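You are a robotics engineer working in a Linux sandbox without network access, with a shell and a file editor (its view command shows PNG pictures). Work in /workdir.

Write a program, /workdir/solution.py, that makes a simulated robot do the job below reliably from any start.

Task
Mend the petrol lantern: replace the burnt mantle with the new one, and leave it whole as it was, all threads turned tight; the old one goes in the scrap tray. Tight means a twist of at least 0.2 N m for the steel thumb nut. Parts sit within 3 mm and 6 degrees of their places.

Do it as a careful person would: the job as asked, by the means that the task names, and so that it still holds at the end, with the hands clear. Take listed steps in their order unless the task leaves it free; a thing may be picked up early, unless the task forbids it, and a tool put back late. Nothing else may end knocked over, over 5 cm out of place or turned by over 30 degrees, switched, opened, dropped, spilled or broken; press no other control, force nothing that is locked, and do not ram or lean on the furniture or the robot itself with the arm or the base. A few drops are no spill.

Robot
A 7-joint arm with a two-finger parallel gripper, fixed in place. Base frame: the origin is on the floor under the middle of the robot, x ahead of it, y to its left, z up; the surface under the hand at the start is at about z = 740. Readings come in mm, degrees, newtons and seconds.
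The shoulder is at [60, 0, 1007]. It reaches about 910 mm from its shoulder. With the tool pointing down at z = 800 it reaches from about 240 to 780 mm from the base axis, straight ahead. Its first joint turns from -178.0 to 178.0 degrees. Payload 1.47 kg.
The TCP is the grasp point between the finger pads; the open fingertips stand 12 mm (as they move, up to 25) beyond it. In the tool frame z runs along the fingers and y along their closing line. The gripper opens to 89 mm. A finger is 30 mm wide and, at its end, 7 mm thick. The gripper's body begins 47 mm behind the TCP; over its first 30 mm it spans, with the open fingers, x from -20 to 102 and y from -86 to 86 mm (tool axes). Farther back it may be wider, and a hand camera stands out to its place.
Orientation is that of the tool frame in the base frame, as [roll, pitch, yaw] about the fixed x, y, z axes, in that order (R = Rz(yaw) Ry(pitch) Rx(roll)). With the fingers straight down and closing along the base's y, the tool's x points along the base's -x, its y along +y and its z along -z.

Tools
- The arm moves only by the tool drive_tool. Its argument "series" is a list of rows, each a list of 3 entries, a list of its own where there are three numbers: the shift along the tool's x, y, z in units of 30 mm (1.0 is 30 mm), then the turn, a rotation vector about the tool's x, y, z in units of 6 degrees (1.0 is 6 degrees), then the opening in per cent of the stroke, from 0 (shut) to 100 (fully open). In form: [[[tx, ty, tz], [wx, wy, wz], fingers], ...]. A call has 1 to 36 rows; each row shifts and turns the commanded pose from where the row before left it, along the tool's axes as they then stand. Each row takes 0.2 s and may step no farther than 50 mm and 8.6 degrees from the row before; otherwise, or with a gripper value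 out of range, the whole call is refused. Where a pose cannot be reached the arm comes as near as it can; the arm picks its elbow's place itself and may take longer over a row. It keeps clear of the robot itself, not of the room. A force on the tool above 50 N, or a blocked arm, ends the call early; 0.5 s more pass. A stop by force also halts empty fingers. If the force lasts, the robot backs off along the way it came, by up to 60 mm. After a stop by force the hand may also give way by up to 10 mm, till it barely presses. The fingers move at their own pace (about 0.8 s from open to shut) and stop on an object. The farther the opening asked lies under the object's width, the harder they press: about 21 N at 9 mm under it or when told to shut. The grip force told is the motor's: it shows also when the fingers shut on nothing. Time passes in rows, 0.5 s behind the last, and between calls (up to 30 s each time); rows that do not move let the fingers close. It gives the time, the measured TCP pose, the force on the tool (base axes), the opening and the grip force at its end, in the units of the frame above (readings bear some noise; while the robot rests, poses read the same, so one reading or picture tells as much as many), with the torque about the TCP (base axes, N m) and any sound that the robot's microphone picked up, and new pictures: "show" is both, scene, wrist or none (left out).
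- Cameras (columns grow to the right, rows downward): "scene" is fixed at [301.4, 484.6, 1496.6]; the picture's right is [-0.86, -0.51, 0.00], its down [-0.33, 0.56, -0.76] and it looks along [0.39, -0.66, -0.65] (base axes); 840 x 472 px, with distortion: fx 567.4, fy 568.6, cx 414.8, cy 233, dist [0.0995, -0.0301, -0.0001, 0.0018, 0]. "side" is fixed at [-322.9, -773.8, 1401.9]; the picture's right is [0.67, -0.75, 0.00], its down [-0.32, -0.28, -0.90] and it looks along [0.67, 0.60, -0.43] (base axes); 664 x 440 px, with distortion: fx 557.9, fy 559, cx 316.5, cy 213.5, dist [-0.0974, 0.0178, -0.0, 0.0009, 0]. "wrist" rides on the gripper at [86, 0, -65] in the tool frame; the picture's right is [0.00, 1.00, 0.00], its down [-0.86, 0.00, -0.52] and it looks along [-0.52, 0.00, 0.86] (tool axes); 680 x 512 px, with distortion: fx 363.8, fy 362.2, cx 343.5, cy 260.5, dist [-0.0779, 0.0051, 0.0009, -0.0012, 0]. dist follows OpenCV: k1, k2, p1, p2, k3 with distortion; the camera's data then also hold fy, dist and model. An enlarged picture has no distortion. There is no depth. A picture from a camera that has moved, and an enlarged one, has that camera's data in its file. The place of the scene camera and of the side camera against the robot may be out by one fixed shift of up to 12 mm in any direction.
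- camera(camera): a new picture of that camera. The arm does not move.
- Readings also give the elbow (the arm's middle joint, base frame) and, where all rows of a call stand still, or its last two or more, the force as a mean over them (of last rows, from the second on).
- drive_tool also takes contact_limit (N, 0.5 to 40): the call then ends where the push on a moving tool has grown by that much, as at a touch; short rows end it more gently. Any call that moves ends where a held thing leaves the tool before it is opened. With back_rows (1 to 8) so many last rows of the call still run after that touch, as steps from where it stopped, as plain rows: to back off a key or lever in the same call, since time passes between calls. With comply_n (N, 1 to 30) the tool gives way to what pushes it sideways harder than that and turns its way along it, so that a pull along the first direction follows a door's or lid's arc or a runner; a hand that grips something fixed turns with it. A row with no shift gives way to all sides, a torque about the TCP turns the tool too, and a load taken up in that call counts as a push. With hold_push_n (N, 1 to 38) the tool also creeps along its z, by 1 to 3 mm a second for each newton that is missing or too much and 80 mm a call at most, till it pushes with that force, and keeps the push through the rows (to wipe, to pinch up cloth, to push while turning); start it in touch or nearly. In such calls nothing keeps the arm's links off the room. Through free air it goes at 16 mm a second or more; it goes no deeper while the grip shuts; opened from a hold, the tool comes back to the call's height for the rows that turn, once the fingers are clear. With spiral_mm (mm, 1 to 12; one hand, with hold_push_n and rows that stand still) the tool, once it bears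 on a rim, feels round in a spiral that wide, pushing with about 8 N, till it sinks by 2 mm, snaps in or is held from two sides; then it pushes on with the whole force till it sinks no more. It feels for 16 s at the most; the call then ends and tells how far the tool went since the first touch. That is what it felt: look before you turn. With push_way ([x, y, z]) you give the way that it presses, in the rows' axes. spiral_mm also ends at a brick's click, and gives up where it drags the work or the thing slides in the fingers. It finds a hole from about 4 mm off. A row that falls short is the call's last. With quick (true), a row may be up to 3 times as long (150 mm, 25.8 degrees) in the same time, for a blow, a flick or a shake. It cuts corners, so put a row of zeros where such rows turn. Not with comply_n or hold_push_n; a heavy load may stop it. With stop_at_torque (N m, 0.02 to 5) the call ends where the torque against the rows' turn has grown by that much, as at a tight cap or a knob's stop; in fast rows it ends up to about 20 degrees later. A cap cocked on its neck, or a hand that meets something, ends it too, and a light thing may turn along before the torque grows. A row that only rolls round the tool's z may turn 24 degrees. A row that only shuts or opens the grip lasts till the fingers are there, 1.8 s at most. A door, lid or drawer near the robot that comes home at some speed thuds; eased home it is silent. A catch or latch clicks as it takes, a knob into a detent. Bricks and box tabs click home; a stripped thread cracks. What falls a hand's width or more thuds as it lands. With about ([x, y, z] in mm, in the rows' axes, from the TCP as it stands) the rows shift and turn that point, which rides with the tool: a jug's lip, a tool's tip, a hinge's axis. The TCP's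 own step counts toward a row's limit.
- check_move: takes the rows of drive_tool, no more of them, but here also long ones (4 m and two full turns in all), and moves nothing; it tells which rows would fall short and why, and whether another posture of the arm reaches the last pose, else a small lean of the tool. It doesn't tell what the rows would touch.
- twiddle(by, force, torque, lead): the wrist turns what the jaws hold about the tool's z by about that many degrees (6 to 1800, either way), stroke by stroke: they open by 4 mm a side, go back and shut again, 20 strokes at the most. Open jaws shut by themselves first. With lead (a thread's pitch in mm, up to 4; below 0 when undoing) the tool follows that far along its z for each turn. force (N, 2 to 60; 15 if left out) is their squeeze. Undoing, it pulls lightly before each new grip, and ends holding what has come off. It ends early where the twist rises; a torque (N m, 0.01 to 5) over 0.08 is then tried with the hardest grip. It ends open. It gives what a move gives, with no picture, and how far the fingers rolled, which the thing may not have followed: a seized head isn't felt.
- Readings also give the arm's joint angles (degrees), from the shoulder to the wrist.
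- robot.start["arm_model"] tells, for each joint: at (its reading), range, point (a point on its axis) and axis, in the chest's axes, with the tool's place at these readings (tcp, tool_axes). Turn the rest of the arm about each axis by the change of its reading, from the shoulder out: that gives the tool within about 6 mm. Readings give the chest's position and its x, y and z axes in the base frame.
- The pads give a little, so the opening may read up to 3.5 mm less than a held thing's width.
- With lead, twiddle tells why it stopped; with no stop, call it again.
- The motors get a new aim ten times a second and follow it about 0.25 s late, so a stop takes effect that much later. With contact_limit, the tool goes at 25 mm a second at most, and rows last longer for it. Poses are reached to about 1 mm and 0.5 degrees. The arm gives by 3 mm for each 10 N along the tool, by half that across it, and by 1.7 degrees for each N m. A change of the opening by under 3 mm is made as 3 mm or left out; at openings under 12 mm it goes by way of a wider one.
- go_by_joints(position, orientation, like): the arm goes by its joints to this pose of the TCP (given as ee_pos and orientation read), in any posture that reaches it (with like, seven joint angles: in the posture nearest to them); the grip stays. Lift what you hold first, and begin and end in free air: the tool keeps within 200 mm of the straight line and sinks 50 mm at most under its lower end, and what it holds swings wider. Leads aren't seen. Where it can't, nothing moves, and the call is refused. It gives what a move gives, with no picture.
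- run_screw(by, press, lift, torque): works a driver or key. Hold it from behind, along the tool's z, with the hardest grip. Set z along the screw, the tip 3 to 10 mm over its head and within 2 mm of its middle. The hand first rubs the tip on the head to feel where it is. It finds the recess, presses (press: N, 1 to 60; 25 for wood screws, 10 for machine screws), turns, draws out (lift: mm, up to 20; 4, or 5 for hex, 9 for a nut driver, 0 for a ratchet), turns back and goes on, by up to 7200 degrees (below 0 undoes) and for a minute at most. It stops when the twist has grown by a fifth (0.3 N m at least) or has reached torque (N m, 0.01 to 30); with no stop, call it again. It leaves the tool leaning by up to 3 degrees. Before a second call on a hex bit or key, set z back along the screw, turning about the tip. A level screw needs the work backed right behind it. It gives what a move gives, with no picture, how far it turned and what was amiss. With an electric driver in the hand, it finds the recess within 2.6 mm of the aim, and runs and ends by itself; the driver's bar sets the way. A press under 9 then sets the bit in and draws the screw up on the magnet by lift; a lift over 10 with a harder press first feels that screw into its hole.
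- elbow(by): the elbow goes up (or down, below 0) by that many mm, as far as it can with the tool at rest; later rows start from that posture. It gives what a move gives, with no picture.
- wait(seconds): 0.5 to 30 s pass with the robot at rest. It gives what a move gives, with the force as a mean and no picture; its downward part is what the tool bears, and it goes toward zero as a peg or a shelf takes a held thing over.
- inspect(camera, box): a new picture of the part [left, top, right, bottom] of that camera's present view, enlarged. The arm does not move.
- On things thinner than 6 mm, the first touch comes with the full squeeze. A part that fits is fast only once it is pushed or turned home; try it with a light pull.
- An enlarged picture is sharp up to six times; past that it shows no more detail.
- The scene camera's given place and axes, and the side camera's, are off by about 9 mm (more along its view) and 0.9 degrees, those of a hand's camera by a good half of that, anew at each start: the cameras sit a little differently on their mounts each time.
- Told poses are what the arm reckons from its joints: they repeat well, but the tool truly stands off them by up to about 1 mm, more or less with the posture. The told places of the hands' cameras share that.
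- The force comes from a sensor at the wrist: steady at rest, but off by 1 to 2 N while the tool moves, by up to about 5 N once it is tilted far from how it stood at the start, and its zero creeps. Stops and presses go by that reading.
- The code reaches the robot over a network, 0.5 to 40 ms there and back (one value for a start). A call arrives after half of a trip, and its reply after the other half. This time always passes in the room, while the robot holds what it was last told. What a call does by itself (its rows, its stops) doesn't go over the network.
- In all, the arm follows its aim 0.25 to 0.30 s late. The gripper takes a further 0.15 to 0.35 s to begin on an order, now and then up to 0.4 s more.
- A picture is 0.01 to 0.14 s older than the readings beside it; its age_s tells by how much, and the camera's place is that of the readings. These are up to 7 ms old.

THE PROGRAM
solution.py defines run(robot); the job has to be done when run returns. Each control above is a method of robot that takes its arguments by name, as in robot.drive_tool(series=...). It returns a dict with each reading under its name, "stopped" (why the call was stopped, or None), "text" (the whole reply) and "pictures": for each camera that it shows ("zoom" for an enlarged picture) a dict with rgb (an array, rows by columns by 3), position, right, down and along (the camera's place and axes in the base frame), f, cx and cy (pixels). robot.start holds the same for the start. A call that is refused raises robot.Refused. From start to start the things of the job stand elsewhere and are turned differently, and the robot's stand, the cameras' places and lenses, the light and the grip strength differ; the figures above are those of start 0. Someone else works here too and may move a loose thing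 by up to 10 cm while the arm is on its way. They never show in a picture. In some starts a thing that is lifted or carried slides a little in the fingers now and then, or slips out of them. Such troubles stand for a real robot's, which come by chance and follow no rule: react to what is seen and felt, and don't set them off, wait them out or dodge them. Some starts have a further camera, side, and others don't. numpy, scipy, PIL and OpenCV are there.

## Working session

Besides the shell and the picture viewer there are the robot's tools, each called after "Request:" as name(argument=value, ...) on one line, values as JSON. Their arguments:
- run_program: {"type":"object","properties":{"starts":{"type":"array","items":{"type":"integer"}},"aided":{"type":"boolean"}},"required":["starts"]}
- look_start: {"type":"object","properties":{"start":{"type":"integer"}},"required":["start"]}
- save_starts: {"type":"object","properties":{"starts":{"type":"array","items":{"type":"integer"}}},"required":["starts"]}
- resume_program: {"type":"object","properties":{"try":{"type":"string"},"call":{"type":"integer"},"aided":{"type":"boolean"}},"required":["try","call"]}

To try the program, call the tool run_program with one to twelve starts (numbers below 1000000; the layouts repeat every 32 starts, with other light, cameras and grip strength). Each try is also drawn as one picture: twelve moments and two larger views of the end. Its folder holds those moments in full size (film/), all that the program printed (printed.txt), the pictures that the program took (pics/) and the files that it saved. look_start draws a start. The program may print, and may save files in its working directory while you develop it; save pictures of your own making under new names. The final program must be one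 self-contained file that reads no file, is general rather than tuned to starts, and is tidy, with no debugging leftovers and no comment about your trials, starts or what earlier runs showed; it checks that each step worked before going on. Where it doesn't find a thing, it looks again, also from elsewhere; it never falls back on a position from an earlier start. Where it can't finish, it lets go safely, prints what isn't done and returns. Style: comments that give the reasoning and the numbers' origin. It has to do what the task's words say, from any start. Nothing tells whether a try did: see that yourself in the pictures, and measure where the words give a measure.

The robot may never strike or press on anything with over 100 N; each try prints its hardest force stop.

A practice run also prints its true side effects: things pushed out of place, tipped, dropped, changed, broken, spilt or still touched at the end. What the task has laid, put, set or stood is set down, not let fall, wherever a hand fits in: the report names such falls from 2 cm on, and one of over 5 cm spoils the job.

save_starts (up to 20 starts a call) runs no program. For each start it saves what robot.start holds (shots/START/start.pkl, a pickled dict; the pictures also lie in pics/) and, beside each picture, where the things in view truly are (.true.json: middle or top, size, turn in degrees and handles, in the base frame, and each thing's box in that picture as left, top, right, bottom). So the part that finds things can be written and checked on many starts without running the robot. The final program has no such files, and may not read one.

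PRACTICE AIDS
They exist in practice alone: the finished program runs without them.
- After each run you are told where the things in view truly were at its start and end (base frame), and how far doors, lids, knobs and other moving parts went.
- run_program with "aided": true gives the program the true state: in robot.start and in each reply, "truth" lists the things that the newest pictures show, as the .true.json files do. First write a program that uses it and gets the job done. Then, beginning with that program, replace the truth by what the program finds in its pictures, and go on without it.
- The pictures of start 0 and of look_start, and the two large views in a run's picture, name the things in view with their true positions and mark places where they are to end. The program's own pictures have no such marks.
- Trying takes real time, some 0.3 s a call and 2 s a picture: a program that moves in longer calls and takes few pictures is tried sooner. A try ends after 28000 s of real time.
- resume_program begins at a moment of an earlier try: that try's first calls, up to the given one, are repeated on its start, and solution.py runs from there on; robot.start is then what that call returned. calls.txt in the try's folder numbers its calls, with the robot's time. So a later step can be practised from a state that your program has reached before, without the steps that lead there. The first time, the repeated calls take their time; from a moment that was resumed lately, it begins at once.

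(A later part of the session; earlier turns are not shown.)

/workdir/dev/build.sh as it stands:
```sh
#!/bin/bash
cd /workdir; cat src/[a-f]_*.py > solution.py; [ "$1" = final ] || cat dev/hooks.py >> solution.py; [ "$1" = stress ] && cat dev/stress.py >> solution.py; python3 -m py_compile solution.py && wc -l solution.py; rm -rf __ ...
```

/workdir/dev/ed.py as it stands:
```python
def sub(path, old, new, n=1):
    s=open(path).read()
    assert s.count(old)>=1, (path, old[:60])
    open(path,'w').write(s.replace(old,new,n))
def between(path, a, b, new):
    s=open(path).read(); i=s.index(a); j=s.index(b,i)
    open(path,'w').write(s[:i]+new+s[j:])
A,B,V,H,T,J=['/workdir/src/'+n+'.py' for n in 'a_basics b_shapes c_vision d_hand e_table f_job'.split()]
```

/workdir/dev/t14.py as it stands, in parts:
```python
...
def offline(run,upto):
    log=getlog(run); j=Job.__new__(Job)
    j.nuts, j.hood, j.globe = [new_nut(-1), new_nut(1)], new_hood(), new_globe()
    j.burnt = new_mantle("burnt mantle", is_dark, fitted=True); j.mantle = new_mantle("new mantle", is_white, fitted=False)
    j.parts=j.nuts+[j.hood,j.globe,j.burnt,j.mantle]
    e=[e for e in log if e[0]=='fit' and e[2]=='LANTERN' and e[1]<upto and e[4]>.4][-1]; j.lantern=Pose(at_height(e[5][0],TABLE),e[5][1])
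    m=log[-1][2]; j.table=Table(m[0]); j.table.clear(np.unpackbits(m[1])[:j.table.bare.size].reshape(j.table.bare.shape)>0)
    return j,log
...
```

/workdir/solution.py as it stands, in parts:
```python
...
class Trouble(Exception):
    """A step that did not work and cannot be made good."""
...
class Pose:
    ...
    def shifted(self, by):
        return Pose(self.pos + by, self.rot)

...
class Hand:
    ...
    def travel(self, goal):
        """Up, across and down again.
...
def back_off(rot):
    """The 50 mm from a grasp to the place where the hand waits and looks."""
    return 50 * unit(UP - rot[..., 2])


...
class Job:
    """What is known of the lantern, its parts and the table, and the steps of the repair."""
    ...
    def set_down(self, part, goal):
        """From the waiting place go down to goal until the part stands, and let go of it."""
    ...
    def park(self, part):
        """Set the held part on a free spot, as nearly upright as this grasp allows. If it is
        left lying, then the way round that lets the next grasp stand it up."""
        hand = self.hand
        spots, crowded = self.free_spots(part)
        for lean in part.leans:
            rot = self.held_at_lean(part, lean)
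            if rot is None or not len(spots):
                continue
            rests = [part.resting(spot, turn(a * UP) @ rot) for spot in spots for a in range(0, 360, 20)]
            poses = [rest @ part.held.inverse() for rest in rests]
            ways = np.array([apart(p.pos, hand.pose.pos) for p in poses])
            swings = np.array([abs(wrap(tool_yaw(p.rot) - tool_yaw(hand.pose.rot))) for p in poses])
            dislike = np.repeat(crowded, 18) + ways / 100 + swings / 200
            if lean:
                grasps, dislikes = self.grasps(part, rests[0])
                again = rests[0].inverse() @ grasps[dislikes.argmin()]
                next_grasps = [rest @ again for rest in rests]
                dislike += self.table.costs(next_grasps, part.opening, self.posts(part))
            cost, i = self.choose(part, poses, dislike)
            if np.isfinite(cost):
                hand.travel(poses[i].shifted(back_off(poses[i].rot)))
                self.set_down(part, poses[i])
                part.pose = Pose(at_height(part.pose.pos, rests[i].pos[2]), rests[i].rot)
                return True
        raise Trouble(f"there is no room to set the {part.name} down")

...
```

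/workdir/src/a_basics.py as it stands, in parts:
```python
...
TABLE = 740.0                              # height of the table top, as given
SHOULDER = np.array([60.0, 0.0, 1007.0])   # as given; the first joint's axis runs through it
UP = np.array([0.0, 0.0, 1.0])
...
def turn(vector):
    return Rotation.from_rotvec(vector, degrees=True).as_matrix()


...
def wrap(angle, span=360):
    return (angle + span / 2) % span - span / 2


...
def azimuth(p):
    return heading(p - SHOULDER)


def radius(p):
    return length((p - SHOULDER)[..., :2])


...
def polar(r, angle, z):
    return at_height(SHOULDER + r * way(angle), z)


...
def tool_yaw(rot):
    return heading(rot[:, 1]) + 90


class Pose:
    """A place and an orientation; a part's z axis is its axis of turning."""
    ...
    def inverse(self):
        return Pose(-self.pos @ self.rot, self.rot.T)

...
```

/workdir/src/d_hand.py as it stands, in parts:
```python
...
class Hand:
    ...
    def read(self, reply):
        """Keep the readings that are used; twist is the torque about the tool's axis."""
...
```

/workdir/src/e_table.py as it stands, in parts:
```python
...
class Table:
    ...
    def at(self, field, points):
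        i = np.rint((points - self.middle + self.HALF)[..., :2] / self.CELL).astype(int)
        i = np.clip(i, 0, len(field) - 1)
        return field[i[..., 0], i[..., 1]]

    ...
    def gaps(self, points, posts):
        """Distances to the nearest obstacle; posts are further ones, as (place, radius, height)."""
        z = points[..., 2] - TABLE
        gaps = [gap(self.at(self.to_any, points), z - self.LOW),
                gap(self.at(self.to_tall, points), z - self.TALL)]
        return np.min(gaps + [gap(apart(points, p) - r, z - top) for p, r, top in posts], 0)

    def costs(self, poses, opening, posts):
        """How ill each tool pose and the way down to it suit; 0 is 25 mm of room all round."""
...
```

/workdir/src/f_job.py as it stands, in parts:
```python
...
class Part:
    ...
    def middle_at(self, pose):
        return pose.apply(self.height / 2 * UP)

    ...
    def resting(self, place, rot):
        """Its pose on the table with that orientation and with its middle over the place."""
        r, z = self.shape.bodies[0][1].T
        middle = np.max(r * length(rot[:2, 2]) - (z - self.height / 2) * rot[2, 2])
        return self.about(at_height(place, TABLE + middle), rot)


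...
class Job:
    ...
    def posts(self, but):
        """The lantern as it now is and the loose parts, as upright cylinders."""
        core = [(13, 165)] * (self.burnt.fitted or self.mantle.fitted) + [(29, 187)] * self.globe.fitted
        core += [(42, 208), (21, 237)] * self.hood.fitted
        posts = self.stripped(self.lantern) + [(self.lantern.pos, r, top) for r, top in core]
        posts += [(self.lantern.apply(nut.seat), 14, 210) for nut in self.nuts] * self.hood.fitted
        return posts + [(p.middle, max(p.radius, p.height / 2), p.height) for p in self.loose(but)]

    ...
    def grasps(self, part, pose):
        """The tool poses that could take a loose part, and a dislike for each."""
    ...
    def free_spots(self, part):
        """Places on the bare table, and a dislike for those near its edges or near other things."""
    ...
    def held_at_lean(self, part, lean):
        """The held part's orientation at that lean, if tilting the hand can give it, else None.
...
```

```bash
cd /workdir; cat dev/hooks.py
```

```text
# ---- development hooks (not part of the final program)
import sys as _sys, pickle as _pickle, traceback as _tb, time as _time
np.set_printoptions(suppress=True, precision=2, linewidth=200)
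_SEEN = {}; _LOG = []; _TXT = []; _N = [0]; _T = [0.0]
def _who():
    f = _sys._getframe(2); n = []
    while f:
        if f.f_code.co_name[0] not in '_<' and f.f_code.co_name not in ('run', 'drive', 'match', 'g') and f.f_code.co_filename == _who.__code__.co_filename: n.append(f.f_code.co_name)
        f = f.f_back
    return '<'.join(n[:3])
def _say(*a): _TXT.append(f"{_T[0]:6.1f} " + ' '.join(str(x) for x in a))
class _Robot:
    def __init__(s, r): s._r = r; s.start = r.start; s.Refused = r.Refused
    def __getattr__(s, k):
        def call(**kw):
            try: r = getattr(s._r, k)(**kw)
            except s.Refused as e: _say('REFUSED', k, _who(), str(e)[:200]); raise
            _T[0] = r.get('t', _T[0])
            if 'ee_pos' in r:
                ex = {a: b for a, b in r.items() if a.startswith(('out of', 'sound', 'heard'))}
                lim = {a: b for a, b in kw.items() if a not in ('series', 'position', 'orientation', 'like')}
                _say('<'.join(_who().split('<')[:2]), len(kw.get('series', [])), list(lim.values()) or '', *r['ee_pos'], '/', *r['orientation'], 'F', *r['force'], 'M', r['moment'][2], 'w', r['gripper_width'], 'q', ','.join(str(round(q)) for q in r['joint angles']), (r['stopped'] or '').replace('stopped in row', 'STOP').replace('the force on the tool changed by as much as was ask', 'limit')[:50], ex or '', [l for l in r['text'].split('\n') if 'sound' in l or 'hear' in l] or '')
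            for t in r.get('truth') or []:
                if 'centre' in t:
                    nm = t['name'].split()[-1] if 'mantle' not in t['name'] else t['name']; v = (tuple(int(c) for c in t['centre']), int(t['yaw']), int(t['tilt']))
                    old = _SEEN.setdefault(nm, [])
                    if v not in old[-(3 if nm == 'nut' else 1):]: _TXT[-1] += f' | {nm} {v[0]} y{v[1]} t{v[2]}'
                    if v in old: old.remove(v)
                    old.append(v)
            return r
        return call
_look = Hand.look
def _look2(s, *a, **k):
    p = _look(s, *a, **k); _N[0] += 1; p.n = _N[0]; _say('PIC', p.n)
    _LOG.append(('pic', p.n, _who(), (s.pose.pos, s.pose.rot), (s.mount.pos, s.mount.rot), s.width, s.wood)); return p
Hand.look = _look2
_refine = refine
def refine(picture, shape, pose, freedom, *a, **k):
    share, p = _refine(picture, shape, pose, freedom, *a, **k)
    name = next((n for n in ('NUT', 'HOOD', 'GLOBE', 'MANTLE') if globals()[n] is shape), 'LANTERN')
    _say('FIT', getattr(picture, 'n', 0), name, f'{share:.2f}', p.pos, f'yaw {p.yaw:.1f} lean {p.lean:.1f}', _who())
    _LOG.append(('fit', getattr(picture, 'n', 0), name, _who(), share, (p.pos, p.rot), (picture.camera.pos, picture.camera.rot), ([(m[0], q, c) for m, q, c in shape.bodies], shape.lines, shape.glass), np.packbits(picture.covered)))
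    return share, p
_choose = Job.choose
def _choose2(s, part, poses, dislike):
    c, i = _choose(s, part, poses, dislike); p = poses[i]
    _say('CHOOSE', part.name, f'{c:.1f} of it dislike {dislike[i]:.1f}', p.pos, 'rel %.0f tilt %.0f' % (wrap(tool_yaw(p.rot) - azimuth(p.pos)), np.degrees(np.arccos(min(1, -p.rot[2, 2])))), _who()); return c, i
Job.choose = _choose2
def _wrapfit(name):
    f = getattr(Job, name)
    def g(s, picture, part, *a):
        n = len(_TXT); t0 = _time.process_time(); score, p = f(s, picture, part, *a)
        if len(_TXT) > n + 1 or name == 'fit_perched': del _TXT[n:]
        _say('SCORE', getattr(picture, 'n', 0), part.name.replace(' ', '_'), f'{score:.2f}', np.round(part.middle_at(p), 1), f'lean {p.lean:.0f} to {heading(p.rot[:, 2]):.0f}', _who(), f'{_time.process_time() - t0:.0f}s'); return score, p
    setattr(Job, name, g)
_wrapfit('fit_on_table'); _wrapfit('fit_perched')
_seek = Job.seek
def _seek2(s, part, *a):
    _seek(s, part, *a); _say('FOUND', part.name.replace(' ', '_'), np.round(part.middle, 1), f'lean {part.pose.lean:.0f} to {heading(part.pose.rot[:, 2]):.0f} perched {part.perched} fitted {part.fitted}')
Job.seek = _seek2
_init = Job.__init__
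def _init2(s, *a): _init(s, *a); _JOB.append(s)
_JOB = []; Job.__init__ = _init2
_run = run
def run(robot):
    try: _run(_Robot(robot))
    except Exception: print(_tb.format_exc()[-700:])
    j = _JOB[0]; _LOG.append(('map', 0, j.table and (j.table.middle, np.packbits(j.table.bare))))
    open('trace.txt', 'w').write('\n'.join(_TXT)); _pickle.dump(_LOG, open('log.pkl', 'wb'))
```

```bash
cd /workdir; cat > dev/t20.py <<'E'
__name__='x'
exec(open('/workdir/dev/t17.py').read())
def setup():
    j,log=offline('031_start46',43)
    for p in j.parts: p.fitted=False
    for p,xy in ((j.nuts[0],(450,-345)),(j.nuts[1],(277,-472)),(j.hood,(529,-224)),(j.globe,(335,-369)),(j.burnt,(602,-403))): p.pose=Pose([*xy,TABLE])
    m=j.mantle; e=[e for e in log if e[0]=='fit' and e[1]==43][-1]; m.pose=Pose(*e[5]); pic=[e for e in log if e[0]=='pic' and e[1]==43][0]
    class H_: pass
    j.hand=H_(); j.hand.pose=Pose(*pic[3]); m.held=j.hand.pose.inverse()@m.pose
    return j,m
if True:
    j,m=setup()
    spots,crowded=j.free_spots(m); print(len(spots),[(int(radius(s)),int(azimuth(s))) for s in spots])
    rot=j.held_at_lean(m,90)
    rests=[m.resting(s,turn(a*UP)@rot) for s in spots for a in range(0,360,20)]
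    poses=[r@m.held.inverse() for r in rests]
    g,d=j.grasps(m,rests[0]); again=rests[0].inverse()@g[d.argmin()]
    c1=j.table.costs(poses,m.opening,j.posts(m)); c2=j.table.costs([r@again for r in rests],m.opening,j.posts(m))
    print('set down',np.isfinite(c1).sum(),'next',np.isfinite(c2).sum(),'both',np.isfinite(c1+c2).sum())
    rel=np.array([wrap(tool_yaw(p.rot)-azimuth(p.pos)) for p in poses])
    print('rel set',sorted(set((rel[np.isfinite(c1)]/20).round()*20)),'rel next',sorted(set((rel[np.isfinite(c2)]/20).round()*20)))
    b=azimuth(j.lantern.pos)
    spots=np.array([polar(r,b+a,TABLE) for r in range(340,700,30) for a in range(-68,69,4)])
    room=j.table.gaps(spots,j.posts(m))-13; margin=j.table.at(j.table.to_wide,spots)-13; spots=spots[(room>15)&(margin>25)]
    rests=[m.resting(s,turn(a*UP)@rot) for s in spots for a in range(0,360,20)]
    poses=[r@m.held.inverse() for r in rests]; t=time.time()
    c1=j.table.costs(poses,m.opening,j.posts(m)); c2=j.table.costs([r@again for r in rests],m.opening,j.posts(m))
    print(len(spots),'set down',np.isfinite(c1).sum(),'next',np.isfinite(c2).sum(),'both',np.isfinite(c1+c2).sum(),time.time()-t)
    for i in np.argsort(c1+c2)[:60:3]: print(int(radius(rests[i].pos)),int(azimuth(rests[i].pos)),int(wrap(tool_yaw(poses[i].rot)-azimuth(poses[i].pos))),round(c1[i],1),round(c2[i],1),j.table.at(j.table.to_wide,rests[i].pos))
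    im=np.dstack([j.table.bare*200,(j.table.to_tall==0)*120,(j.table.to_wide==0)*200]).astype(np.uint8)
    px=lambda p: tuple(int(v) for v in ((p-j.table.middle+700)/5)[1::-1])
    for p,r,_ in j.posts(m): cv2.circle(im,px(p),int(r/5),(255,255,255),1)
    for s in j.free_spots(m)[0]: cv2.circle(im,px(s),1,(0,255,255),-1)
    for i in np.where(np.isfinite(c1+c2))[0]: cv2.circle(im,px(m.middle_at(rests[i])),0,(0,0,0),-1)
    cv2.circle(im,px(SHOULDER),5,(0,255,0),-1)
    cv2.imwrite('/workdir/view/map.png',cv2.resize(im[::-1,::-1],None,fx=3,fy=3,interpolation=0))
E
python3 dev/t20.py
```

```text
60 [(580, -73), (580, -77), (550, -73), (550, -77), (580, -81), (550, -81), (520, -77), (580, -85), (550, -85), (489, -73), (580, -69), (520, -81), (490, -77), (520, -73), (580, -89), (430, -37), (459, -73), (520, -85), (429, -69), (490, -81), (550, -89), (459, -77), (580, -13), (400, -41), (399, -37), (580, -93), (580, -65), (460, -69), (429, -73), (400, -33), (430, -41), (400, -65), (430, -65), (520, -9), (550, -9), (459, -37), (580, -9), (490, -9), (460, -65), (489, -85), (460, -41), (370, -45), (459, -81), (520, -89), (580, -37), (550, -13), (400, -29), (550, -69), (460, -9), (550, -61), (370, -41), (430, -33), (370, -37), (400, -69), (490, -5), (489, -69), (550, -45), (489, -61), (550, -37), (520, -13)]
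set down 267 next 42 both 0
rel set [np.float64(-120.0), np.float64(-100.0), np.float64(-80.0), np.float64(-60.0), np.float64(-40.0), np.float64(-20.0), np.float64(-0.0), np.float64(20.0), np.float64(40.0), np.float64(60.0), np.float64(80.0), np.float64(100.0), np.float64(120.0)] rel next [np.float64(-140.0), np.float64(-120.0), np.float64(-100.0), np.float64(-80.0), np.float64(60.0), np.float64(80.0), np.float64(100.0), np.float64(120.0), np.float64(140.0), np.float64(160.0)]
147 set down 563 next 157 both 0 0.6069645881652832
361 -68 67 inf inf 24.984497
383 -68 126 inf inf 45.984497
392 -65 -174 inf inf 62.999992
379 -62 -116 inf inf 55.999992
357 -62 -56 inf inf 35.0
347 -65 5 inf inf 17.9845
359 -64 63 inf inf 31.984499
382 -64 122 inf inf 52.984497
392 -61 -178 inf inf 68.92249
381 -58 -120 inf inf 59.984493
358 -58 -60 inf inf 39.9535
347 -61 1 inf inf 21.968998
358 -60 58 inf inf 35.968998
381 -60 118 inf inf 57.937996
392 -57 177 inf inf 73.98449
382 -54 -124 inf inf 67.95349
359 -54 -64 inf inf 45.984497
347 -57 -2 inf inf 31.968998
356 -56 54 inf inf 42.0
379 -56 115 inf inf 64.93799
```

View /workdir/view/map.png

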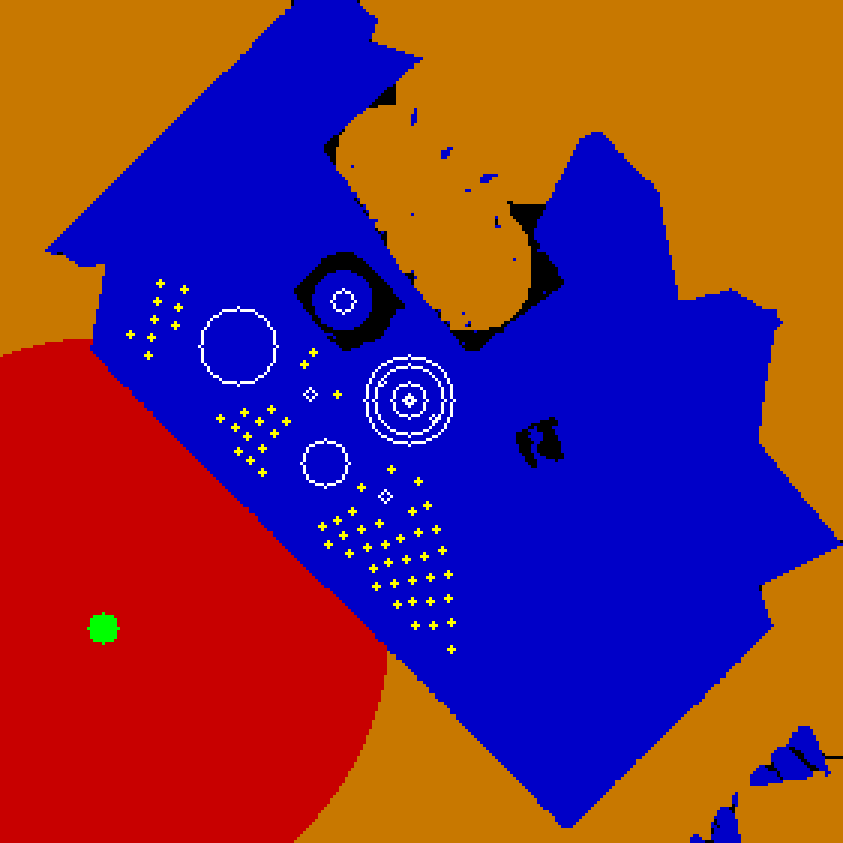

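```bash
cd /workdir; python3 - <<'E'
exec(open('dev/ed.py').read())
sub(J,'''                dislike += self.table.costs(next_grasps, part.opening, self.posts(part))
''','''                # If that grasp has no room anywhere, one from above will move the part once more.
                dislike += np.minimum(self.table.costs(next_grasps, part.opening, self.posts(part)), 40)
''')
sub(J,'''        raise Trouble(f"there is no room to set the {part.name} down")''','''        origin = part.pose @ part.held.inverse()
        hand.travel(origin.shifted(back_off(origin.rot)))
        self.set_down(part, origin)
        raise Trouble(f"there is no free spot for the {part.name}, so it is back where it was")''')
E
dev/build.sh
cat >> solution.py <<'E'
_fs = Job.free_spots
def _fs2(s, part):
    spots, d = _fs(s, part)
    return (spots[:0], d[:0]) if part is s.mantle and radius(s.mantle.middle) < 700 and radius(s.lantern.pos) < 520 else (spots, d)
Job.free_spots = _fs2
E
```

```text
1780 solution.py
```

Request:
run_program(starts=[46,1486,110,18])

```text
start 46: the program ran to its end; ended at 960 s after 590 calls; force stops 0; side effects: none; picture: runs/032_start46/film.png
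truly, at the start (base frame, mm): red petrol lantern middle [401.0, -533.0, 843.0], turned -130.0 degrees; new mantle middle [437.0, -768.0, 753.0], turned 51.0 degrees; glass globe middle [401.0, -533.0, 886.0], turned -130.0 degrees; lantern hood middle [401.0, -533.0, 953.0], turned -130.0 degrees; steel thumb nut middle [435.0, -493.0, 941.0], turned -130.0 degrees; steel thumb nut middle [367.0, -574.0, 941.0], turned -130.0 degrees; burnt mantle middle [401.0, -533.0, 882.0], turned -130.0 degrees; lamp scrap top [601.0, -403.0, 744.0], turned -135.0 degrees
truly, at the end (base frame, mm): red petrol lantern middle [401.0, -533.0, 843.0], turned -130.0 degrees; new mantle middle [401.0, -533.0, 882.0], turned 85.0 degrees; glass globe middle [401.0, -534.0, 886.0], turned 178.0 degrees; lantern hood middle [401.0, -533.0, 953.0], turned -130.0 degrees; steel thumb nut middle [435.0, -493.0, 941.0], turned 169.0 degrees; steel thumb nut middle [367.0, -574.0, 941.0], turned -8.0 degrees; burnt mantle middle [601.0, -402.0, 767.0], turned -6.0 degrees; lamp scrap top [601.0, -403.0, 744.0], turned -135.0 degrees; mantle block middle [364.0, -733.0, 756.0], turned -159.0 degrees; scrap tray middle [601.0, -403.0, 754.0], turned -135.0 degrees; lantern leaflet middle [741.0, -567.0, 873.0], turned -143.0 degrees
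A nut is tightened with 0.28 N m.
A nut is tightened with 0.28 N m.
The lantern is mended.

start 1486: the program ran to its end; ended at 950 s after 579 calls; force stops 0; side effects: none; picture: runs/032_start1486/film.png
truly, at the start (base frame, mm): red petrol lantern middle [401.0, -533.0, 843.0], turned -130.0 degrees; new mantle middle [437.0, -768.0, 753.0], turned 51.0 degrees; glass globe middle [401.0, -533.0, 886.0], turned -130.0 degrees; lantern hood middle [401.0, -533.0, 953.0], turned -130.0 degrees; steel thumb nut middle [435.0, -493.0, 941.0], turned -130.0 degrees; steel thumb nut middle [367.0, -574.0, 941.0], turned -130.0 degrees; burnt mantle middle [401.0, -533.0, 882.0], turned -130.0 degrees; lamp scrap top [601.0, -403.0, 744.0], turned -135.0 degrees
truly, at the end (base frame, mm): red petrol lantern middle [398.0, -533.0, 843.0], turned -130.0 degrees; new mantle middle [398.0, -533.0, 882.0], turned 84.0 degrees; glass globe middle [398.0, -534.0, 886.0], turned -162.0 degrees; lantern hood middle [399.0, -532.0, 953.0], turned -131.0 degrees; steel thumb nut middle [432.0, -492.0, 941.0], turned -58.0 degrees; steel thumb nut middle [364.0, -573.0, 941.0], turned -14.0 degrees; burnt mantle middle [599.0, -404.0, 767.0], turned 39.0 degrees; lamp scrap top [601.0, -403.0, 744.0], turned -135.0 degrees; mantle block middle [364.0, -733.0, 756.0], turned -159.0 degrees; scrap tray middle [601.0, -403.0, 754.0], turned -135.0 degrees; lantern leaflet middle [741.0, -567.0, 873.0], turned -143.0 degrees
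A nut is tightened with 0.29 N m.
A nut is tightened with 0.29 N m.
The lantern is mended.

start 110: the program ran to its end; ended at 950 s after 623 calls; force stops 0; side effects: none; picture: runs/032_start110/film.png
truly, at the start (base frame, mm): red petrol lantern middle [401.0, -533.0, 843.0], turned -130.0 degrees; new mantle middle [437.0, -768.0, 753.0], turned 51.0 degrees; glass globe middle [401.0, -533.0, 886.0], turned -130.0 degrees; lantern hood middle [401.0, -533.0, 953.0], turned -130.0 degrees; steel thumb nut middle [435.0, -493.0, 941.0], turned -130.0 degrees; steel thumb nut middle [367.0, -574.0, 941.0], turned -130.0 degrees; burnt mantle middle [401.0, -533.0, 882.0], turned -130.0 degrees; lamp scrap top [601.0, -403.0, 744.0], turned -135.0 degrees
truly, at the end (base frame, mm): red petrol lantern middle [397.0, -534.0, 843.0], turned -132.0 degrees; new mantle middle [398.0, -535.0, 882.0], turned 84.0 degrees; glass globe middle [397.0, -534.0, 886.0], turned -164.0 degrees; lantern hood middle [398.0, -533.0, 953.0], turned -132.0 degrees; steel thumb nut middle [433.0, -494.0, 941.0], turned -55.0 degrees; steel thumb nut middle [362.0, -573.0, 941.0], turned -18.0 degrees; burnt mantle middle [594.0, -406.0, 767.0], turned 24.0 degrees; lamp scrap top [601.0, -403.0, 744.0], turned -135.0 degrees; mantle block middle [364.0, -733.0, 756.0], turned -159.0 degrees; scrap tray middle [601.0, -403.0, 754.0], turned -135.0 degrees; lantern leaflet middle [741.0, -567.0, 873.0], turned -143.0 degrees
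A nut is tightened with 0.28 N m.
A nut is tightened with 0.29 N m.
The lantern is mended.

start 18: the program ran to its end; ended at 427 s after 254 calls; force stops 0; side effects: none; picture: runs/032_start18/film.png
truly, at the start (base frame, mm): red petrol lantern middle [502.0, -12.0, 843.0], turned -132.0 degrees; new mantle middle [556.0, -218.0, 753.0], turned 75.0 degrees; glass globe middle [502.0, -12.0, 886.0], turned -132.0 degrees; lantern hood middle [502.0, -12.0, 953.0], turned -132.0 degrees; steel thumb nut middle [537.0, 27.0, 941.0], turned -132.0 degrees; steel thumb nut middle [466.0, -52.0, 941.0], turned -132.0 degrees; burnt mantle middle [502.0, -12.0, 882.0], turned -132.0 degrees; lamp scrap top [560.0, 190.0, 744.0], turned -90.0 degrees
truly, at the end (base frame, mm): red petrol lantern middle [501.0, -12.0, 843.0], turned -132.0 degrees; new mantle middle [557.0, -217.0, 753.0], turned 75.0 degrees; glass globe middle [366.0, 209.0, 781.0], turned -126.0 degrees; lantern hood middle [377.0, -244.0, 764.0], turned -130.0 degrees; steel thumb nut middle [412.0, 116.0, 749.0], turned 23.0 degrees; steel thumb nut middle [385.0, -102.0, 749.0], turned 88.0 degrees; burnt mantle middle [554.0, 186.0, 767.0], turned 20.0 degrees; lamp scrap top [560.0, 190.0, 744.0], turned -90.0 degrees; mantle block middle [616.0, -209.0, 756.0], turned -106.0 degrees
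Stopped: there is no free spot for the new mantle, so it is back where it was. Not done: put the new mantle on; put the globe on; put the hood on; screw the first nut on; screw the second nut on; put the lantern back in its place; make sure that it is whole and tight.
```

```bash
cd /workdir; dev/build.sh final; cp solution.py dev/final_033.py; cp -r src dev/src_033; diff dev/final_029.py solution.py; grep -n -E "_fs2|hooks|truth|open\(" solution.py; awk 'length>110' solution.py | wc -l
```

```text
1709 solution.py
1136,1137c1136,1137
<     def posts(self, but):
<         """The lantern and the loose parts as upright cylinders: (place, radius, height)."""
---
>     def stripped(self, lantern):
>         """The lantern without its loose parts as upright cylinders: (place, radius, height)."""
1140c1140,1145
<         core += [(13, 165)] * (self.burnt.fitted or self.mantle.fitted) + [(29, 187)] * self.globe.fitted
---
>         studs = [(lantern.apply(nut.seat), 6, 210) for nut in self.nuts]
>         return [(lantern.pos, r, top) for r, top in core] + studs
> 
>     def posts(self, but):
>         """The lantern as it now is and the loose parts, as upright cylinders."""
>         core = [(13, 165)] * (self.burnt.fitted or self.mantle.fitted) + [(29, 187)] * self.globe.fitted
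1142,1143c1147,1148
<         posts = [(self.lantern.pos, r, top) for r, top in core]
<         posts += [(self.lantern.apply(nut.seat), 14 if self.hood.fitted else 6, 210) for nut in self.nuts]
---
>         posts = self.stripped(self.lantern) + [(self.lantern.pos, r, top) for r, top in core]
>         posts += [(self.lantern.apply(nut.seat), 14, 210) for nut in self.nuts] * self.hood.fitted
1350c1355,1356
<                 dislike += self.table.costs(next_grasps, part.opening, self.posts(part))
---
>                 # If that grasp has no room anywhere, one from above will move the part once more.
>                 dislike += np.minimum(self.table.costs(next_grasps, part.opening, self.posts(part)), 40)
1357c1363,1366
<         raise Trouble(f"there is no room to set the {part.name} down")
---
>         origin = part.pose @ part.held.inverse()
>         hand.travel(origin.shifted(back_off(origin.rot)))
>         self.set_down(part, origin)
>         raise Trouble(f"there is no free spot for the {part.name}, so it is back where it was")
1423a1433,1447
>     def clear_way_to_mantle(self):
>         """Far out the wrist comes low, so the studs can bar its way to a mantle behind the lantern.
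>         The lantern is then carried aside for the time, in steps of 4 degrees or about 40 mm."""
>         grasps, here = self.grasps(self.mantle, self.mantle.pose)[0], self.lantern
>         for aside in (0, 4, -4, 8, -8):
>             place = polar(radius(here.pos), azimuth(here.pos) + aside, TABLE)
>             there = Pose(place, turn(aside * UP) @ here.rot)
>             # Both the arm and the tank, whose radius is 76, are to keep 12 of room.
>             posts = [(p, r + 12, top) for p, r, top in self.stripped(there)]
>             clear = np.isfinite(self.table.costs(grasps, self.mantle.opening, posts)).any()
>             if clear and self.table.at(self.table.to_any, place) > 76 + 12:
>                 if aside:
>                     self.carry_lantern(place - here.pos, aside)
>                 return
> 
1664a1689
>              ("clear the way to the new mantle", job.clear_way_to_mantle),
0
```

Request:
run_program(starts=[1750,1783,1816,1849,1882,1915,1948,1981,2014,2047,2062])

```text
start 1750: the program ran to its end; ended at 963 s after 613 calls; force stops 0; side effects: none; picture: runs/033_start1750/film.png
truly, at the start (base frame, mm): red petrol lantern middle [239.0, -463.0, 843.0], turned -162.0 degrees; new mantle middle [17.0, -546.0, 753.0], turned -167.0 degrees; glass globe middle [239.0, -463.0, 886.0], turned -162.0 degrees; lantern hood middle [239.0, -463.0, 953.0], turned -162.0 degrees; steel thumb nut middle [289.0, -447.0, 941.0], turned -162.0 degrees; steel thumb nut middle [189.0, -479.0, 941.0], turned -162.0 degrees; burnt mantle middle [239.0, -463.0, 882.0], turned -162.0 degrees; lamp scrap top [460.0, -403.0, 744.0], turned -135.0 degrees
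truly, at the end (base frame, mm): red petrol lantern middle [238.0, -462.0, 843.0], turned -163.0 degrees; new mantle middle [239.0, -462.0, 882.0], turned -173.0 degrees; glass globe middle [237.0, -461.0, 886.0], turned -155.0 degrees; lantern hood middle [239.0, -462.0, 953.0], turned -163.0 degrees; steel thumb nut middle [289.0, -446.0, 941.0], turned -73.0 degrees; steel thumb nut middle [188.0, -477.0, 941.0], turned -136.0 degrees; burnt mantle middle [459.0, -404.0, 767.0], turned 78.0 degrees; lamp scrap top [460.0, -403.0, 744.0], turned -135.0 degrees; mantle block middle [81.0, -599.0, 756.0], turned -164.0 degrees; scrap tray middle [460.0, -403.0, 754.0], turned -135.0 degrees
A nut is tightened with 0.30 N m.
A nut is tightened with 0.34 N m.
The lantern is mended.

start 1783: the program ran to its end; ended at 734 s after 459 calls; force stops 0; side effects: none; picture: runs/033_start1783/film.png
truly, at the start (base frame, mm): red petrol lantern middle [274.0, -481.0, 843.0], turned -158.0 degrees; new mantle middle [346.0, -694.0, 763.0], turned -6.0 degrees; glass globe middle [274.0, -481.0, 886.0], turned -158.0 degrees; lantern hood middle [274.0, -481.0, 953.0], turned -158.0 degrees; steel thumb nut middle [324.0, -461.0, 941.0], turned -158.0 degrees; steel thumb nut middle [225.0, -501.0, 941.0], turned -158.0 degrees; burnt mantle middle [274.0, -481.0, 882.0], turned -158.0 degrees; lamp scrap top [495.0, -438.0, 744.0], turned -135.0 degrees
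truly, at the end (base frame, mm): red petrol lantern middle [273.0, -481.0, 843.0], turned -157.0 degrees; new mantle middle [273.0, -481.0, 882.0], turned 53.0 degrees; glass globe middle [272.0, -481.0, 886.0], turned -92.0 degrees; lantern hood middle [273.0, -481.0, 953.0], turned -157.0 degrees; steel thumb nut middle [322.0, -461.0, 941.0], turned -42.0 degrees; steel thumb nut middle [225.0, -502.0, 941.0], turned -158.0 degrees; burnt mantle middle [497.0, -440.0, 767.0], turned -127.0 degrees; lamp scrap top [495.0, -438.0, 744.0], turned -135.0 degrees; scrap tray middle [495.0, -438.0, 754.0], turned -135.0 degrees; mantle block middle [184.0, -693.0, 756.0], turned -135.0 degrees
A nut is tightened with 0.29 N m.
A nut is tightened with 0.28 N m.
The lantern is mended.

start 1816: the program ran to its end; ended at 920 s after 595 calls; force stops 0; side effects: none; picture: runs/033_start1816/film.png
truly, at the start (base frame, mm): red petrol lantern middle [393.0, -581.0, 843.0], turned -120.0 degrees; new mantle middle [77.0, -587.0, 753.0], turned -51.0 degrees; glass globe middle [393.0, -581.0, 886.0], turned -120.0 degrees; lantern hood middle [393.0, -581.0, 953.0], turned -120.0 degrees; steel thumb nut middle [419.0, -535.0, 941.0], turned -120.0 degrees; steel thumb nut middle [366.0, -627.0, 941.0], turned -120.0 degrees; burnt mantle middle [393.0, -581.0, 882.0], turned -120.0 degrees; lamp scrap top [495.0, -368.0, 744.0], turned -135.0 degrees; mantle block middle [117.0, -539.0, 756.0], turned -136.0 degrees
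truly, at the end (base frame, mm): red petrol lantern middle [389.0, -576.0, 843.0], turned -121.0 degrees; new mantle middle [390.0, -576.0, 882.0], turned -159.0 degrees; glass globe middle [389.0, -575.0, 886.0], turned -148.0 degrees; lantern hood middle [390.0, -575.0, 953.0], turned -121.0 degrees; steel thumb nut middle [417.0, -530.0, 941.0], turned 166.0 degrees; steel thumb nut middle [362.0, -621.0, 941.0], turned 128.0 degrees; burnt mantle middle [492.0, -370.0, 767.0], turned -170.0 degrees; lamp scrap top [495.0, -368.0, 744.0], turned -135.0 degrees; lantern leaflet middle [566.0, -745.0, 873.0], turned -146.0 degrees; scrap tray middle [495.0, -368.0, 754.0], turned -135.0 degrees; mantle block middle [117.0, -539.0, 756.0], turned -136.0 degrees
A nut is tightened with 0.29 N m.
A nut is tightened with 0.25 N m.
The lantern is mended.

start 1849: the program ran to its end; ended at 1276 s after 1092 calls; force stops 0; side effects: none; picture: runs/033_start1849/film.png
truly, at the start (base frame, mm): red petrol lantern middle [404.0, -73.0, 843.0], turned -73.0 degrees; new mantle middle [653.0, -70.0, 763.0], turned -156.0 degrees; glass globe middle [404.0, -73.0, 886.0], turned -73.0 degrees; lantern hood middle [404.0, -73.0, 953.0], turned -73.0 degrees; steel thumb nut middle [389.0, -22.0, 941.0], turned -73.0 degrees; steel thumb nut middle [419.0, -124.0, 941.0], turned -73.0 degrees; burnt mantle middle [404.0, -73.0, 882.0], turned -73.0 degrees; lamp scrap top [560.0, 140.0, 744.0], turned -90.0 degrees; scrap tray middle [560.0, 140.0, 754.0], turned -90.0 degrees
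truly, at the end (base frame, mm): red petrol lantern middle [404.0, -74.0, 843.0], turned -74.0 degrees; new mantle middle [405.0, -74.0, 882.0], turned 68.0 degrees; glass globe middle [405.0, -74.0, 886.0], turned -101.0 degrees; lantern hood middle [404.0, -75.0, 953.0], turned -74.0 degrees; steel thumb nut middle [389.0, -23.0, 941.0], turned -90.0 degrees; steel thumb nut middle [419.0, -125.0, 941.0], turned 87.0 degrees; burnt mantle middle [564.0, 134.0, 767.0], turned 122.0 degrees; lamp scrap top [560.0, 140.0, 744.0], turned -90.0 degrees; mantle block middle [520.0, -260.0, 756.0], turned -90.0 degrees; scrap tray middle [560.0, 140.0, 754.0], turned -90.0 degrees
The hood slipped out of the fingers.
A nut is tightened with 0.25 N m.
A nut is tightened with 0.24 N m.
The lantern is mended.

start 1882: the program ran to its end; ended at 811 s after 517 calls; force stops 0; side effects: none; picture: runs/033_start1882/film.png
truly, at the start (base frame, mm): red petrol lantern middle [379.0, -586.0, 843.0], turned -96.0 degrees; new mantle middle [182.0, -574.0, 763.0], turned -11.0 degrees; glass globe middle [379.0, -586.0, 886.0], turned -96.0 degrees; lantern hood middle [379.0, -586.0, 953.0], turned -96.0 degrees; steel thumb nut middle [384.0, -534.0, 941.0], turned -96.0 degrees; steel thumb nut middle [373.0, -639.0, 941.0], turned -96.0 degrees; burnt mantle middle [379.0, -586.0, 882.0], turned -96.0 degrees; lamp scrap top [530.0, -403.0, 744.0], turned -135.0 degrees; scrap tray middle [530.0, -403.0, 754.0], turned -135.0 degrees
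truly, at the end (base frame, mm): red petrol lantern middle [377.0, -588.0, 843.0], turned -95.0 degrees; new mantle middle [378.0, -588.0, 882.0], turned 0.0 degrees; glass globe middle [378.0, -589.0, 886.0], turned -127.0 degrees; lantern hood middle [378.0, -587.0, 953.0], turned -95.0 degrees; steel thumb nut middle [382.0, -535.0, 941.0], turned -116.0 degrees; steel thumb nut middle [373.0, -641.0, 941.0], turned 55.0 degrees; burnt mantle middle [533.0, -401.0, 767.0], turned -10.0 degrees; lamp scrap top [530.0, -403.0, 744.0], turned -135.0 degrees; mantle block middle [219.0, -658.0, 756.0], turned -135.0 degrees; scrap tray middle [530.0, -403.0, 754.0], turned -135.0 degrees
A nut is tightened with 0.29 N m.
A nut is tightened with 0.33 N m.
The lantern is mended.

start 1915: the program ran to its end; ended at 904 s after 552 calls; force stops 0; side effects: none; picture: runs/033_start1915/film.png
truly, at the start (base frame, mm): red petrol lantern middle [655.0, -102.0, 843.0], turned -76.0 degrees; new mantle middle [659.0, -237.0, 763.0], turned 103.0 degrees; glass globe middle [655.0, -102.0, 886.0], turned -76.0 degrees; lantern hood middle [655.0, -102.0, 953.0], turned -76.0 degrees; steel thumb nut middle [642.0, -51.0, 941.0], turned -76.0 degrees; steel thumb nut middle [668.0, -154.0, 941.0], turned -76.0 degrees; burnt mantle middle [655.0, -102.0, 882.0], turned -76.0 degrees; lamp scrap top [560.0, 90.0, 744.0], turned -90.0 degrees; scrap tray middle [560.0, 90.0, 754.0], turned -90.0 degrees
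truly, at the end (base frame, mm): red petrol lantern middle [655.0, -102.0, 843.0], turned -76.0 degrees; new mantle middle [654.0, -102.0, 882.0], turned 134.0 degrees; glass globe middle [656.0, -103.0, 886.0], turned -142.0 degrees; lantern hood middle [655.0, -102.0, 953.0], turned -76.0 degrees; steel thumb nut middle [642.0, -51.0, 941.0], turned -11.0 degrees; steel thumb nut middle [668.0, -154.0, 941.0], turned -162.0 degrees; burnt mantle middle [561.0, 88.0, 767.0], turned -121.0 degrees; lamp scrap top [560.0, 90.0, 744.0], turned -90.0 degrees; lantern leaflet middle [895.0, 82.0, 873.0], turned -86.0 degrees; scrap tray middle [560.0, 90.0, 754.0], turned -90.0 degrees; mantle block middle [520.0, -310.0, 756.0], turned -90.0 degrees
The globe slipped out of the fingers.
A nut is tightened with 0.30 N m.
A nut is tightened with 0.29 N m.
The lantern is mended.

start 1948: the program ran to its end; ended at 863 s after 539 calls; force stops 0; side effects: none; picture: runs/033_start1948/film.png
truly, at the start (base frame, mm): red petrol lantern middle [510.0, 15.0, 843.0], turned -104.0 degrees; new mantle middle [452.0, -270.0, 763.0], turned 34.0 degrees; glass globe middle [510.0, 15.0, 886.0], turned -104.0 degrees; lantern hood middle [510.0, 15.0, 953.0], turned -104.0 degrees; steel thumb nut middle [522.0, 67.0, 941.0], turned -104.0 degrees; steel thumb nut middle [498.0, -36.0, 941.0], turned -104.0 degrees; burnt mantle middle [510.0, 15.0, 882.0], turned -104.0 degrees; lamp scrap top [560.0, 190.0, 744.0], turned -90.0 degrees
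truly, at the end (base frame, mm): red petrol lantern middle [509.0, 16.0, 843.0], turned -103.0 degrees; new mantle middle [510.0, 17.0, 882.0], turned 68.0 degrees; glass globe middle [510.0, 17.0, 886.0], turned -71.0 degrees; lantern hood middle [510.0, 16.0, 953.0], turned -103.0 degrees; steel thumb nut middle [522.0, 68.0, 941.0], turned 25.0 degrees; steel thumb nut middle [497.0, -35.0, 941.0], turned 78.0 degrees; burnt mantle middle [555.0, 185.0, 767.0], turned -58.0 degrees; lamp scrap top [560.0, 190.0, 744.0], turned -90.0 degrees; scrap tray middle [560.0, 190.0, 754.0], turned -90.0 degrees; mantle block middle [520.0, -210.0, 756.0], turned -90.0 degrees; lantern leaflet middle [829.0, 73.0, 873.0], turned -69.0 degrees
A nut is tightened with 0.28 N m.
A nut is tightened with 0.32 N m.
The lantern is mended.

start 1981: the program ran to its end; ended at 882 s after 614 calls; force stops 0; side effects: none; picture: runs/033_start1981/film.png
truly, at the start (base frame, mm): red petrol lantern middle [334.0, -505.0, 843.0], turned -108.0 degrees; new mantle middle [528.0, -606.0, 763.0], turned 76.0 degrees; glass globe middle [334.0, -505.0, 886.0], turned -108.0 degrees; lantern hood middle [334.0, -505.0, 953.0], turned -108.0 degrees; steel thumb nut middle [351.0, -455.0, 941.0], turned -108.0 degrees; steel thumb nut middle [318.0, -556.0, 941.0], turned -108.0 degrees; burnt mantle middle [334.0, -505.0, 882.0], turned -108.0 degrees; lamp scrap top [566.0, -438.0, 744.0], turned -135.0 degrees
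truly, at the end (base frame, mm): red petrol lantern middle [332.0, -504.0, 843.0], turned -109.0 degrees; new mantle middle [332.0, -503.0, 882.0], turned 95.0 degrees; glass globe middle [333.0, -504.0, 886.0], turned -177.0 degrees; lantern hood middle [331.0, -504.0, 953.0], turned -109.0 degrees; steel thumb nut middle [350.0, -454.0, 941.0], turned -79.0 degrees; steel thumb nut middle [315.0, -554.0, 941.0], turned 103.0 degrees; burnt mantle middle [568.0, -437.0, 767.0], turned 177.0 degrees; lamp scrap top [566.0, -438.0, 744.0], turned -135.0 degrees; mantle block middle [255.0, -693.0, 756.0], turned -135.0 degrees; scrap tray middle [566.0, -438.0, 754.0], turned -135.0 degrees
A nut is tightened with 0.29 N m.
A nut is tightened with 0.31 N m.
The lantern is mended.

start 2014: the program ran to its end; ended at 785 s after 480 calls; force stops 0; side effects: none; picture: runs/033_start2014/film.png
truly, at the start (base frame, mm): red petrol lantern middle [421.0, -78.0, 843.0], turned -100.0 degrees; new mantle middle [602.0, -89.0, 763.0], turned 45.0 degrees; glass globe middle [421.0, -78.0, 886.0], turned -100.0 degrees; lantern hood middle [421.0, -78.0, 953.0], turned -100.0 degrees; steel thumb nut middle [429.0, -26.0, 941.0], turned -100.0 degrees; steel thumb nut middle [412.0, -130.0, 941.0], turned -100.0 degrees; burnt mantle middle [421.0, -78.0, 882.0], turned -100.0 degrees; lamp scrap top [560.0, 90.0, 744.0], turned -90.0 degrees
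truly, at the end (base frame, mm): red petrol lantern middle [419.0, -78.0, 843.0], turned -101.0 degrees; new mantle middle [420.0, -79.0, 882.0], turned 123.0 degrees; glass globe middle [420.0, -79.0, 886.0], turned -141.0 degrees; lantern hood middle [419.0, -78.0, 953.0], turned -101.0 degrees; steel thumb nut middle [429.0, -26.0, 941.0], turned -95.0 degrees; steel thumb nut middle [409.0, -130.0, 941.0], turned 66.0 degrees; burnt mantle middle [553.0, 83.0, 767.0], turned 50.0 degrees; lamp scrap top [560.0, 90.0, 744.0], turned -90.0 degrees; scrap tray middle [560.0, 90.0, 754.0], turned -90.0 degrees; mantle block middle [520.0, -310.0, 756.0], turned -90.0 degrees; lantern leaflet middle [767.0, -57.0, 873.0], turned -87.0 degrees
A nut is tightened with 0.28 N m.
A nut is tightened with 0.31 N m.
The lantern is mended.

start 2047: the program ran to its end; ended at 778 s after 502 calls; force stops 0; side effects: none; picture: runs/033_start2047/film.png
truly, at the start (base frame, mm): red petrol lantern middle [440.0, -433.0, 843.0], turned -175.0 degrees; new mantle middle [157.0, -569.0, 763.0], turned -134.0 degrees; glass globe middle [440.0, -433.0, 886.0], turned -175.0 degrees; lantern hood middle [440.0, -433.0, 953.0], turned -175.0 degrees; steel thumb nut middle [493.0, -428.0, 941.0], turned -175.0 degrees; steel thumb nut middle [387.0, -437.0, 941.0], turned -175.0 degrees; burnt mantle middle [440.0, -433.0, 882.0], turned -175.0 degrees; lamp scrap top [566.0, -297.0, 744.0], turned -135.0 degrees
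truly, at the end (base frame, mm): red petrol lantern middle [440.0, -433.0, 843.0], turned -176.0 degrees; new mantle middle [439.0, -432.0, 882.0], turned -81.0 degrees; glass globe middle [439.0, -433.0, 886.0], turned -176.0 degrees; lantern hood middle [440.0, -433.0, 953.0], turned -176.0 degrees; steel thumb nut middle [493.0, -429.0, 941.0], turned -156.0 degrees; steel thumb nut middle [387.0, -437.0, 941.0], turned -26.0 degrees; burnt mantle middle [570.0, -292.0, 767.0], turned -100.0 degrees; lamp scrap top [566.0, -297.0, 744.0], turned -135.0 degrees; scrap tray middle [566.0, -297.0, 754.0], turned -135.0 degrees; mantle block middle [255.0, -552.0, 756.0], turned -135.0 degrees; lantern leaflet middle [746.0, -528.0, 873.0], turned -140.0 degrees
A nut is tightened with 0.32 N m.
A nut is tightened with 0.30 N m.
The lantern is mended.

start 2062: the program ran to its end; ended at 1018 s after 685 calls; force stops 0; side effects: none; picture: runs/033_start2062/film.png
truly, at the start (base frame, mm): red petrol lantern middle [401.0, -533.0, 843.0], turned -130.0 degrees; new mantle middle [437.0, -768.0, 753.0], turned 51.0 degrees; glass globe middle [401.0, -533.0, 886.0], turned -130.0 degrees; lantern hood middle [401.0, -533.0, 953.0], turned -130.0 degrees; steel thumb nut middle [435.0, -493.0, 941.0], turned -130.0 degrees; steel thumb nut middle [367.0, -574.0, 941.0], turned -130.0 degrees; burnt mantle middle [401.0, -533.0, 882.0], turned -130.0 degrees; lamp scrap top [601.0, -403.0, 744.0], turned -135.0 degrees
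truly, at the end (base frame, mm): red petrol lantern middle [398.0, -534.0, 843.0], turned -130.0 degrees; new mantle middle [399.0, -535.0, 882.0], turned 85.0 degrees; glass globe middle [399.0, -534.0, 886.0], turned 178.0 degrees; lantern hood middle [398.0, -534.0, 953.0], turned -130.0 degrees; steel thumb nut middle [432.0, -494.0, 941.0], turned -58.0 degrees; steel thumb nut middle [364.0, -575.0, 941.0], turned -26.0 degrees; burnt mantle middle [601.0, -401.0, 767.0], turned -5.0 degrees; lamp scrap top [601.0, -403.0, 744.0], turned -135.0 degrees; mantle block middle [364.0, -733.0, 756.0], turned -159.0 degrees; scrap tray middle [601.0, -403.0, 754.0], turned -135.0 degrees; lantern leaflet middle [741.0, -567.0, 873.0], turned -143.0 degrees
The nut slipped out of the fingers.
A nut is tightened with 0.26 N m.
A nut is tightened with 0.26 N m.
The lantern is mended.
```

```bash
cd /workdir; cmp solution.py dev/final_033.py && cmp solution.py runs/033_start2062/solution.py && echo "clean build, same as tried"; ls runs/033_start1750/film; python3 - <<'E'
import cv2,glob,numpy as np
ims=[]
for d in sorted(glob.glob('/workdir/runs/033_start*')):
    f=sorted(glob.glob(d+'/film/*'))
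    im=cv2.imread(d+'/film.png'); h=im.shape[0]
    im=cv2.resize(im[h-400:,:640],(560,350)); cv2.putText(im,d.split('start')[1],(5,25),0,.8,(0,255,255),2); ims.append(im)
while len(ims)%3: ims.append(ims[0]*0)
cv2.imwrite('/workdir/view/ends33.png',np.vstack([np.hstack(ims[i:i+3]) for i in range(0,len(ims),3)]))
E
```

```text
clean build, same as tried
00_0s.png
01_41s.png
02_79s.png
03_118s.png
04_173s.png
05_244s.png
06_303s.png
07_418s.png
08_580s.png
09_719s.png
10_841s.png
11_963s.png
```

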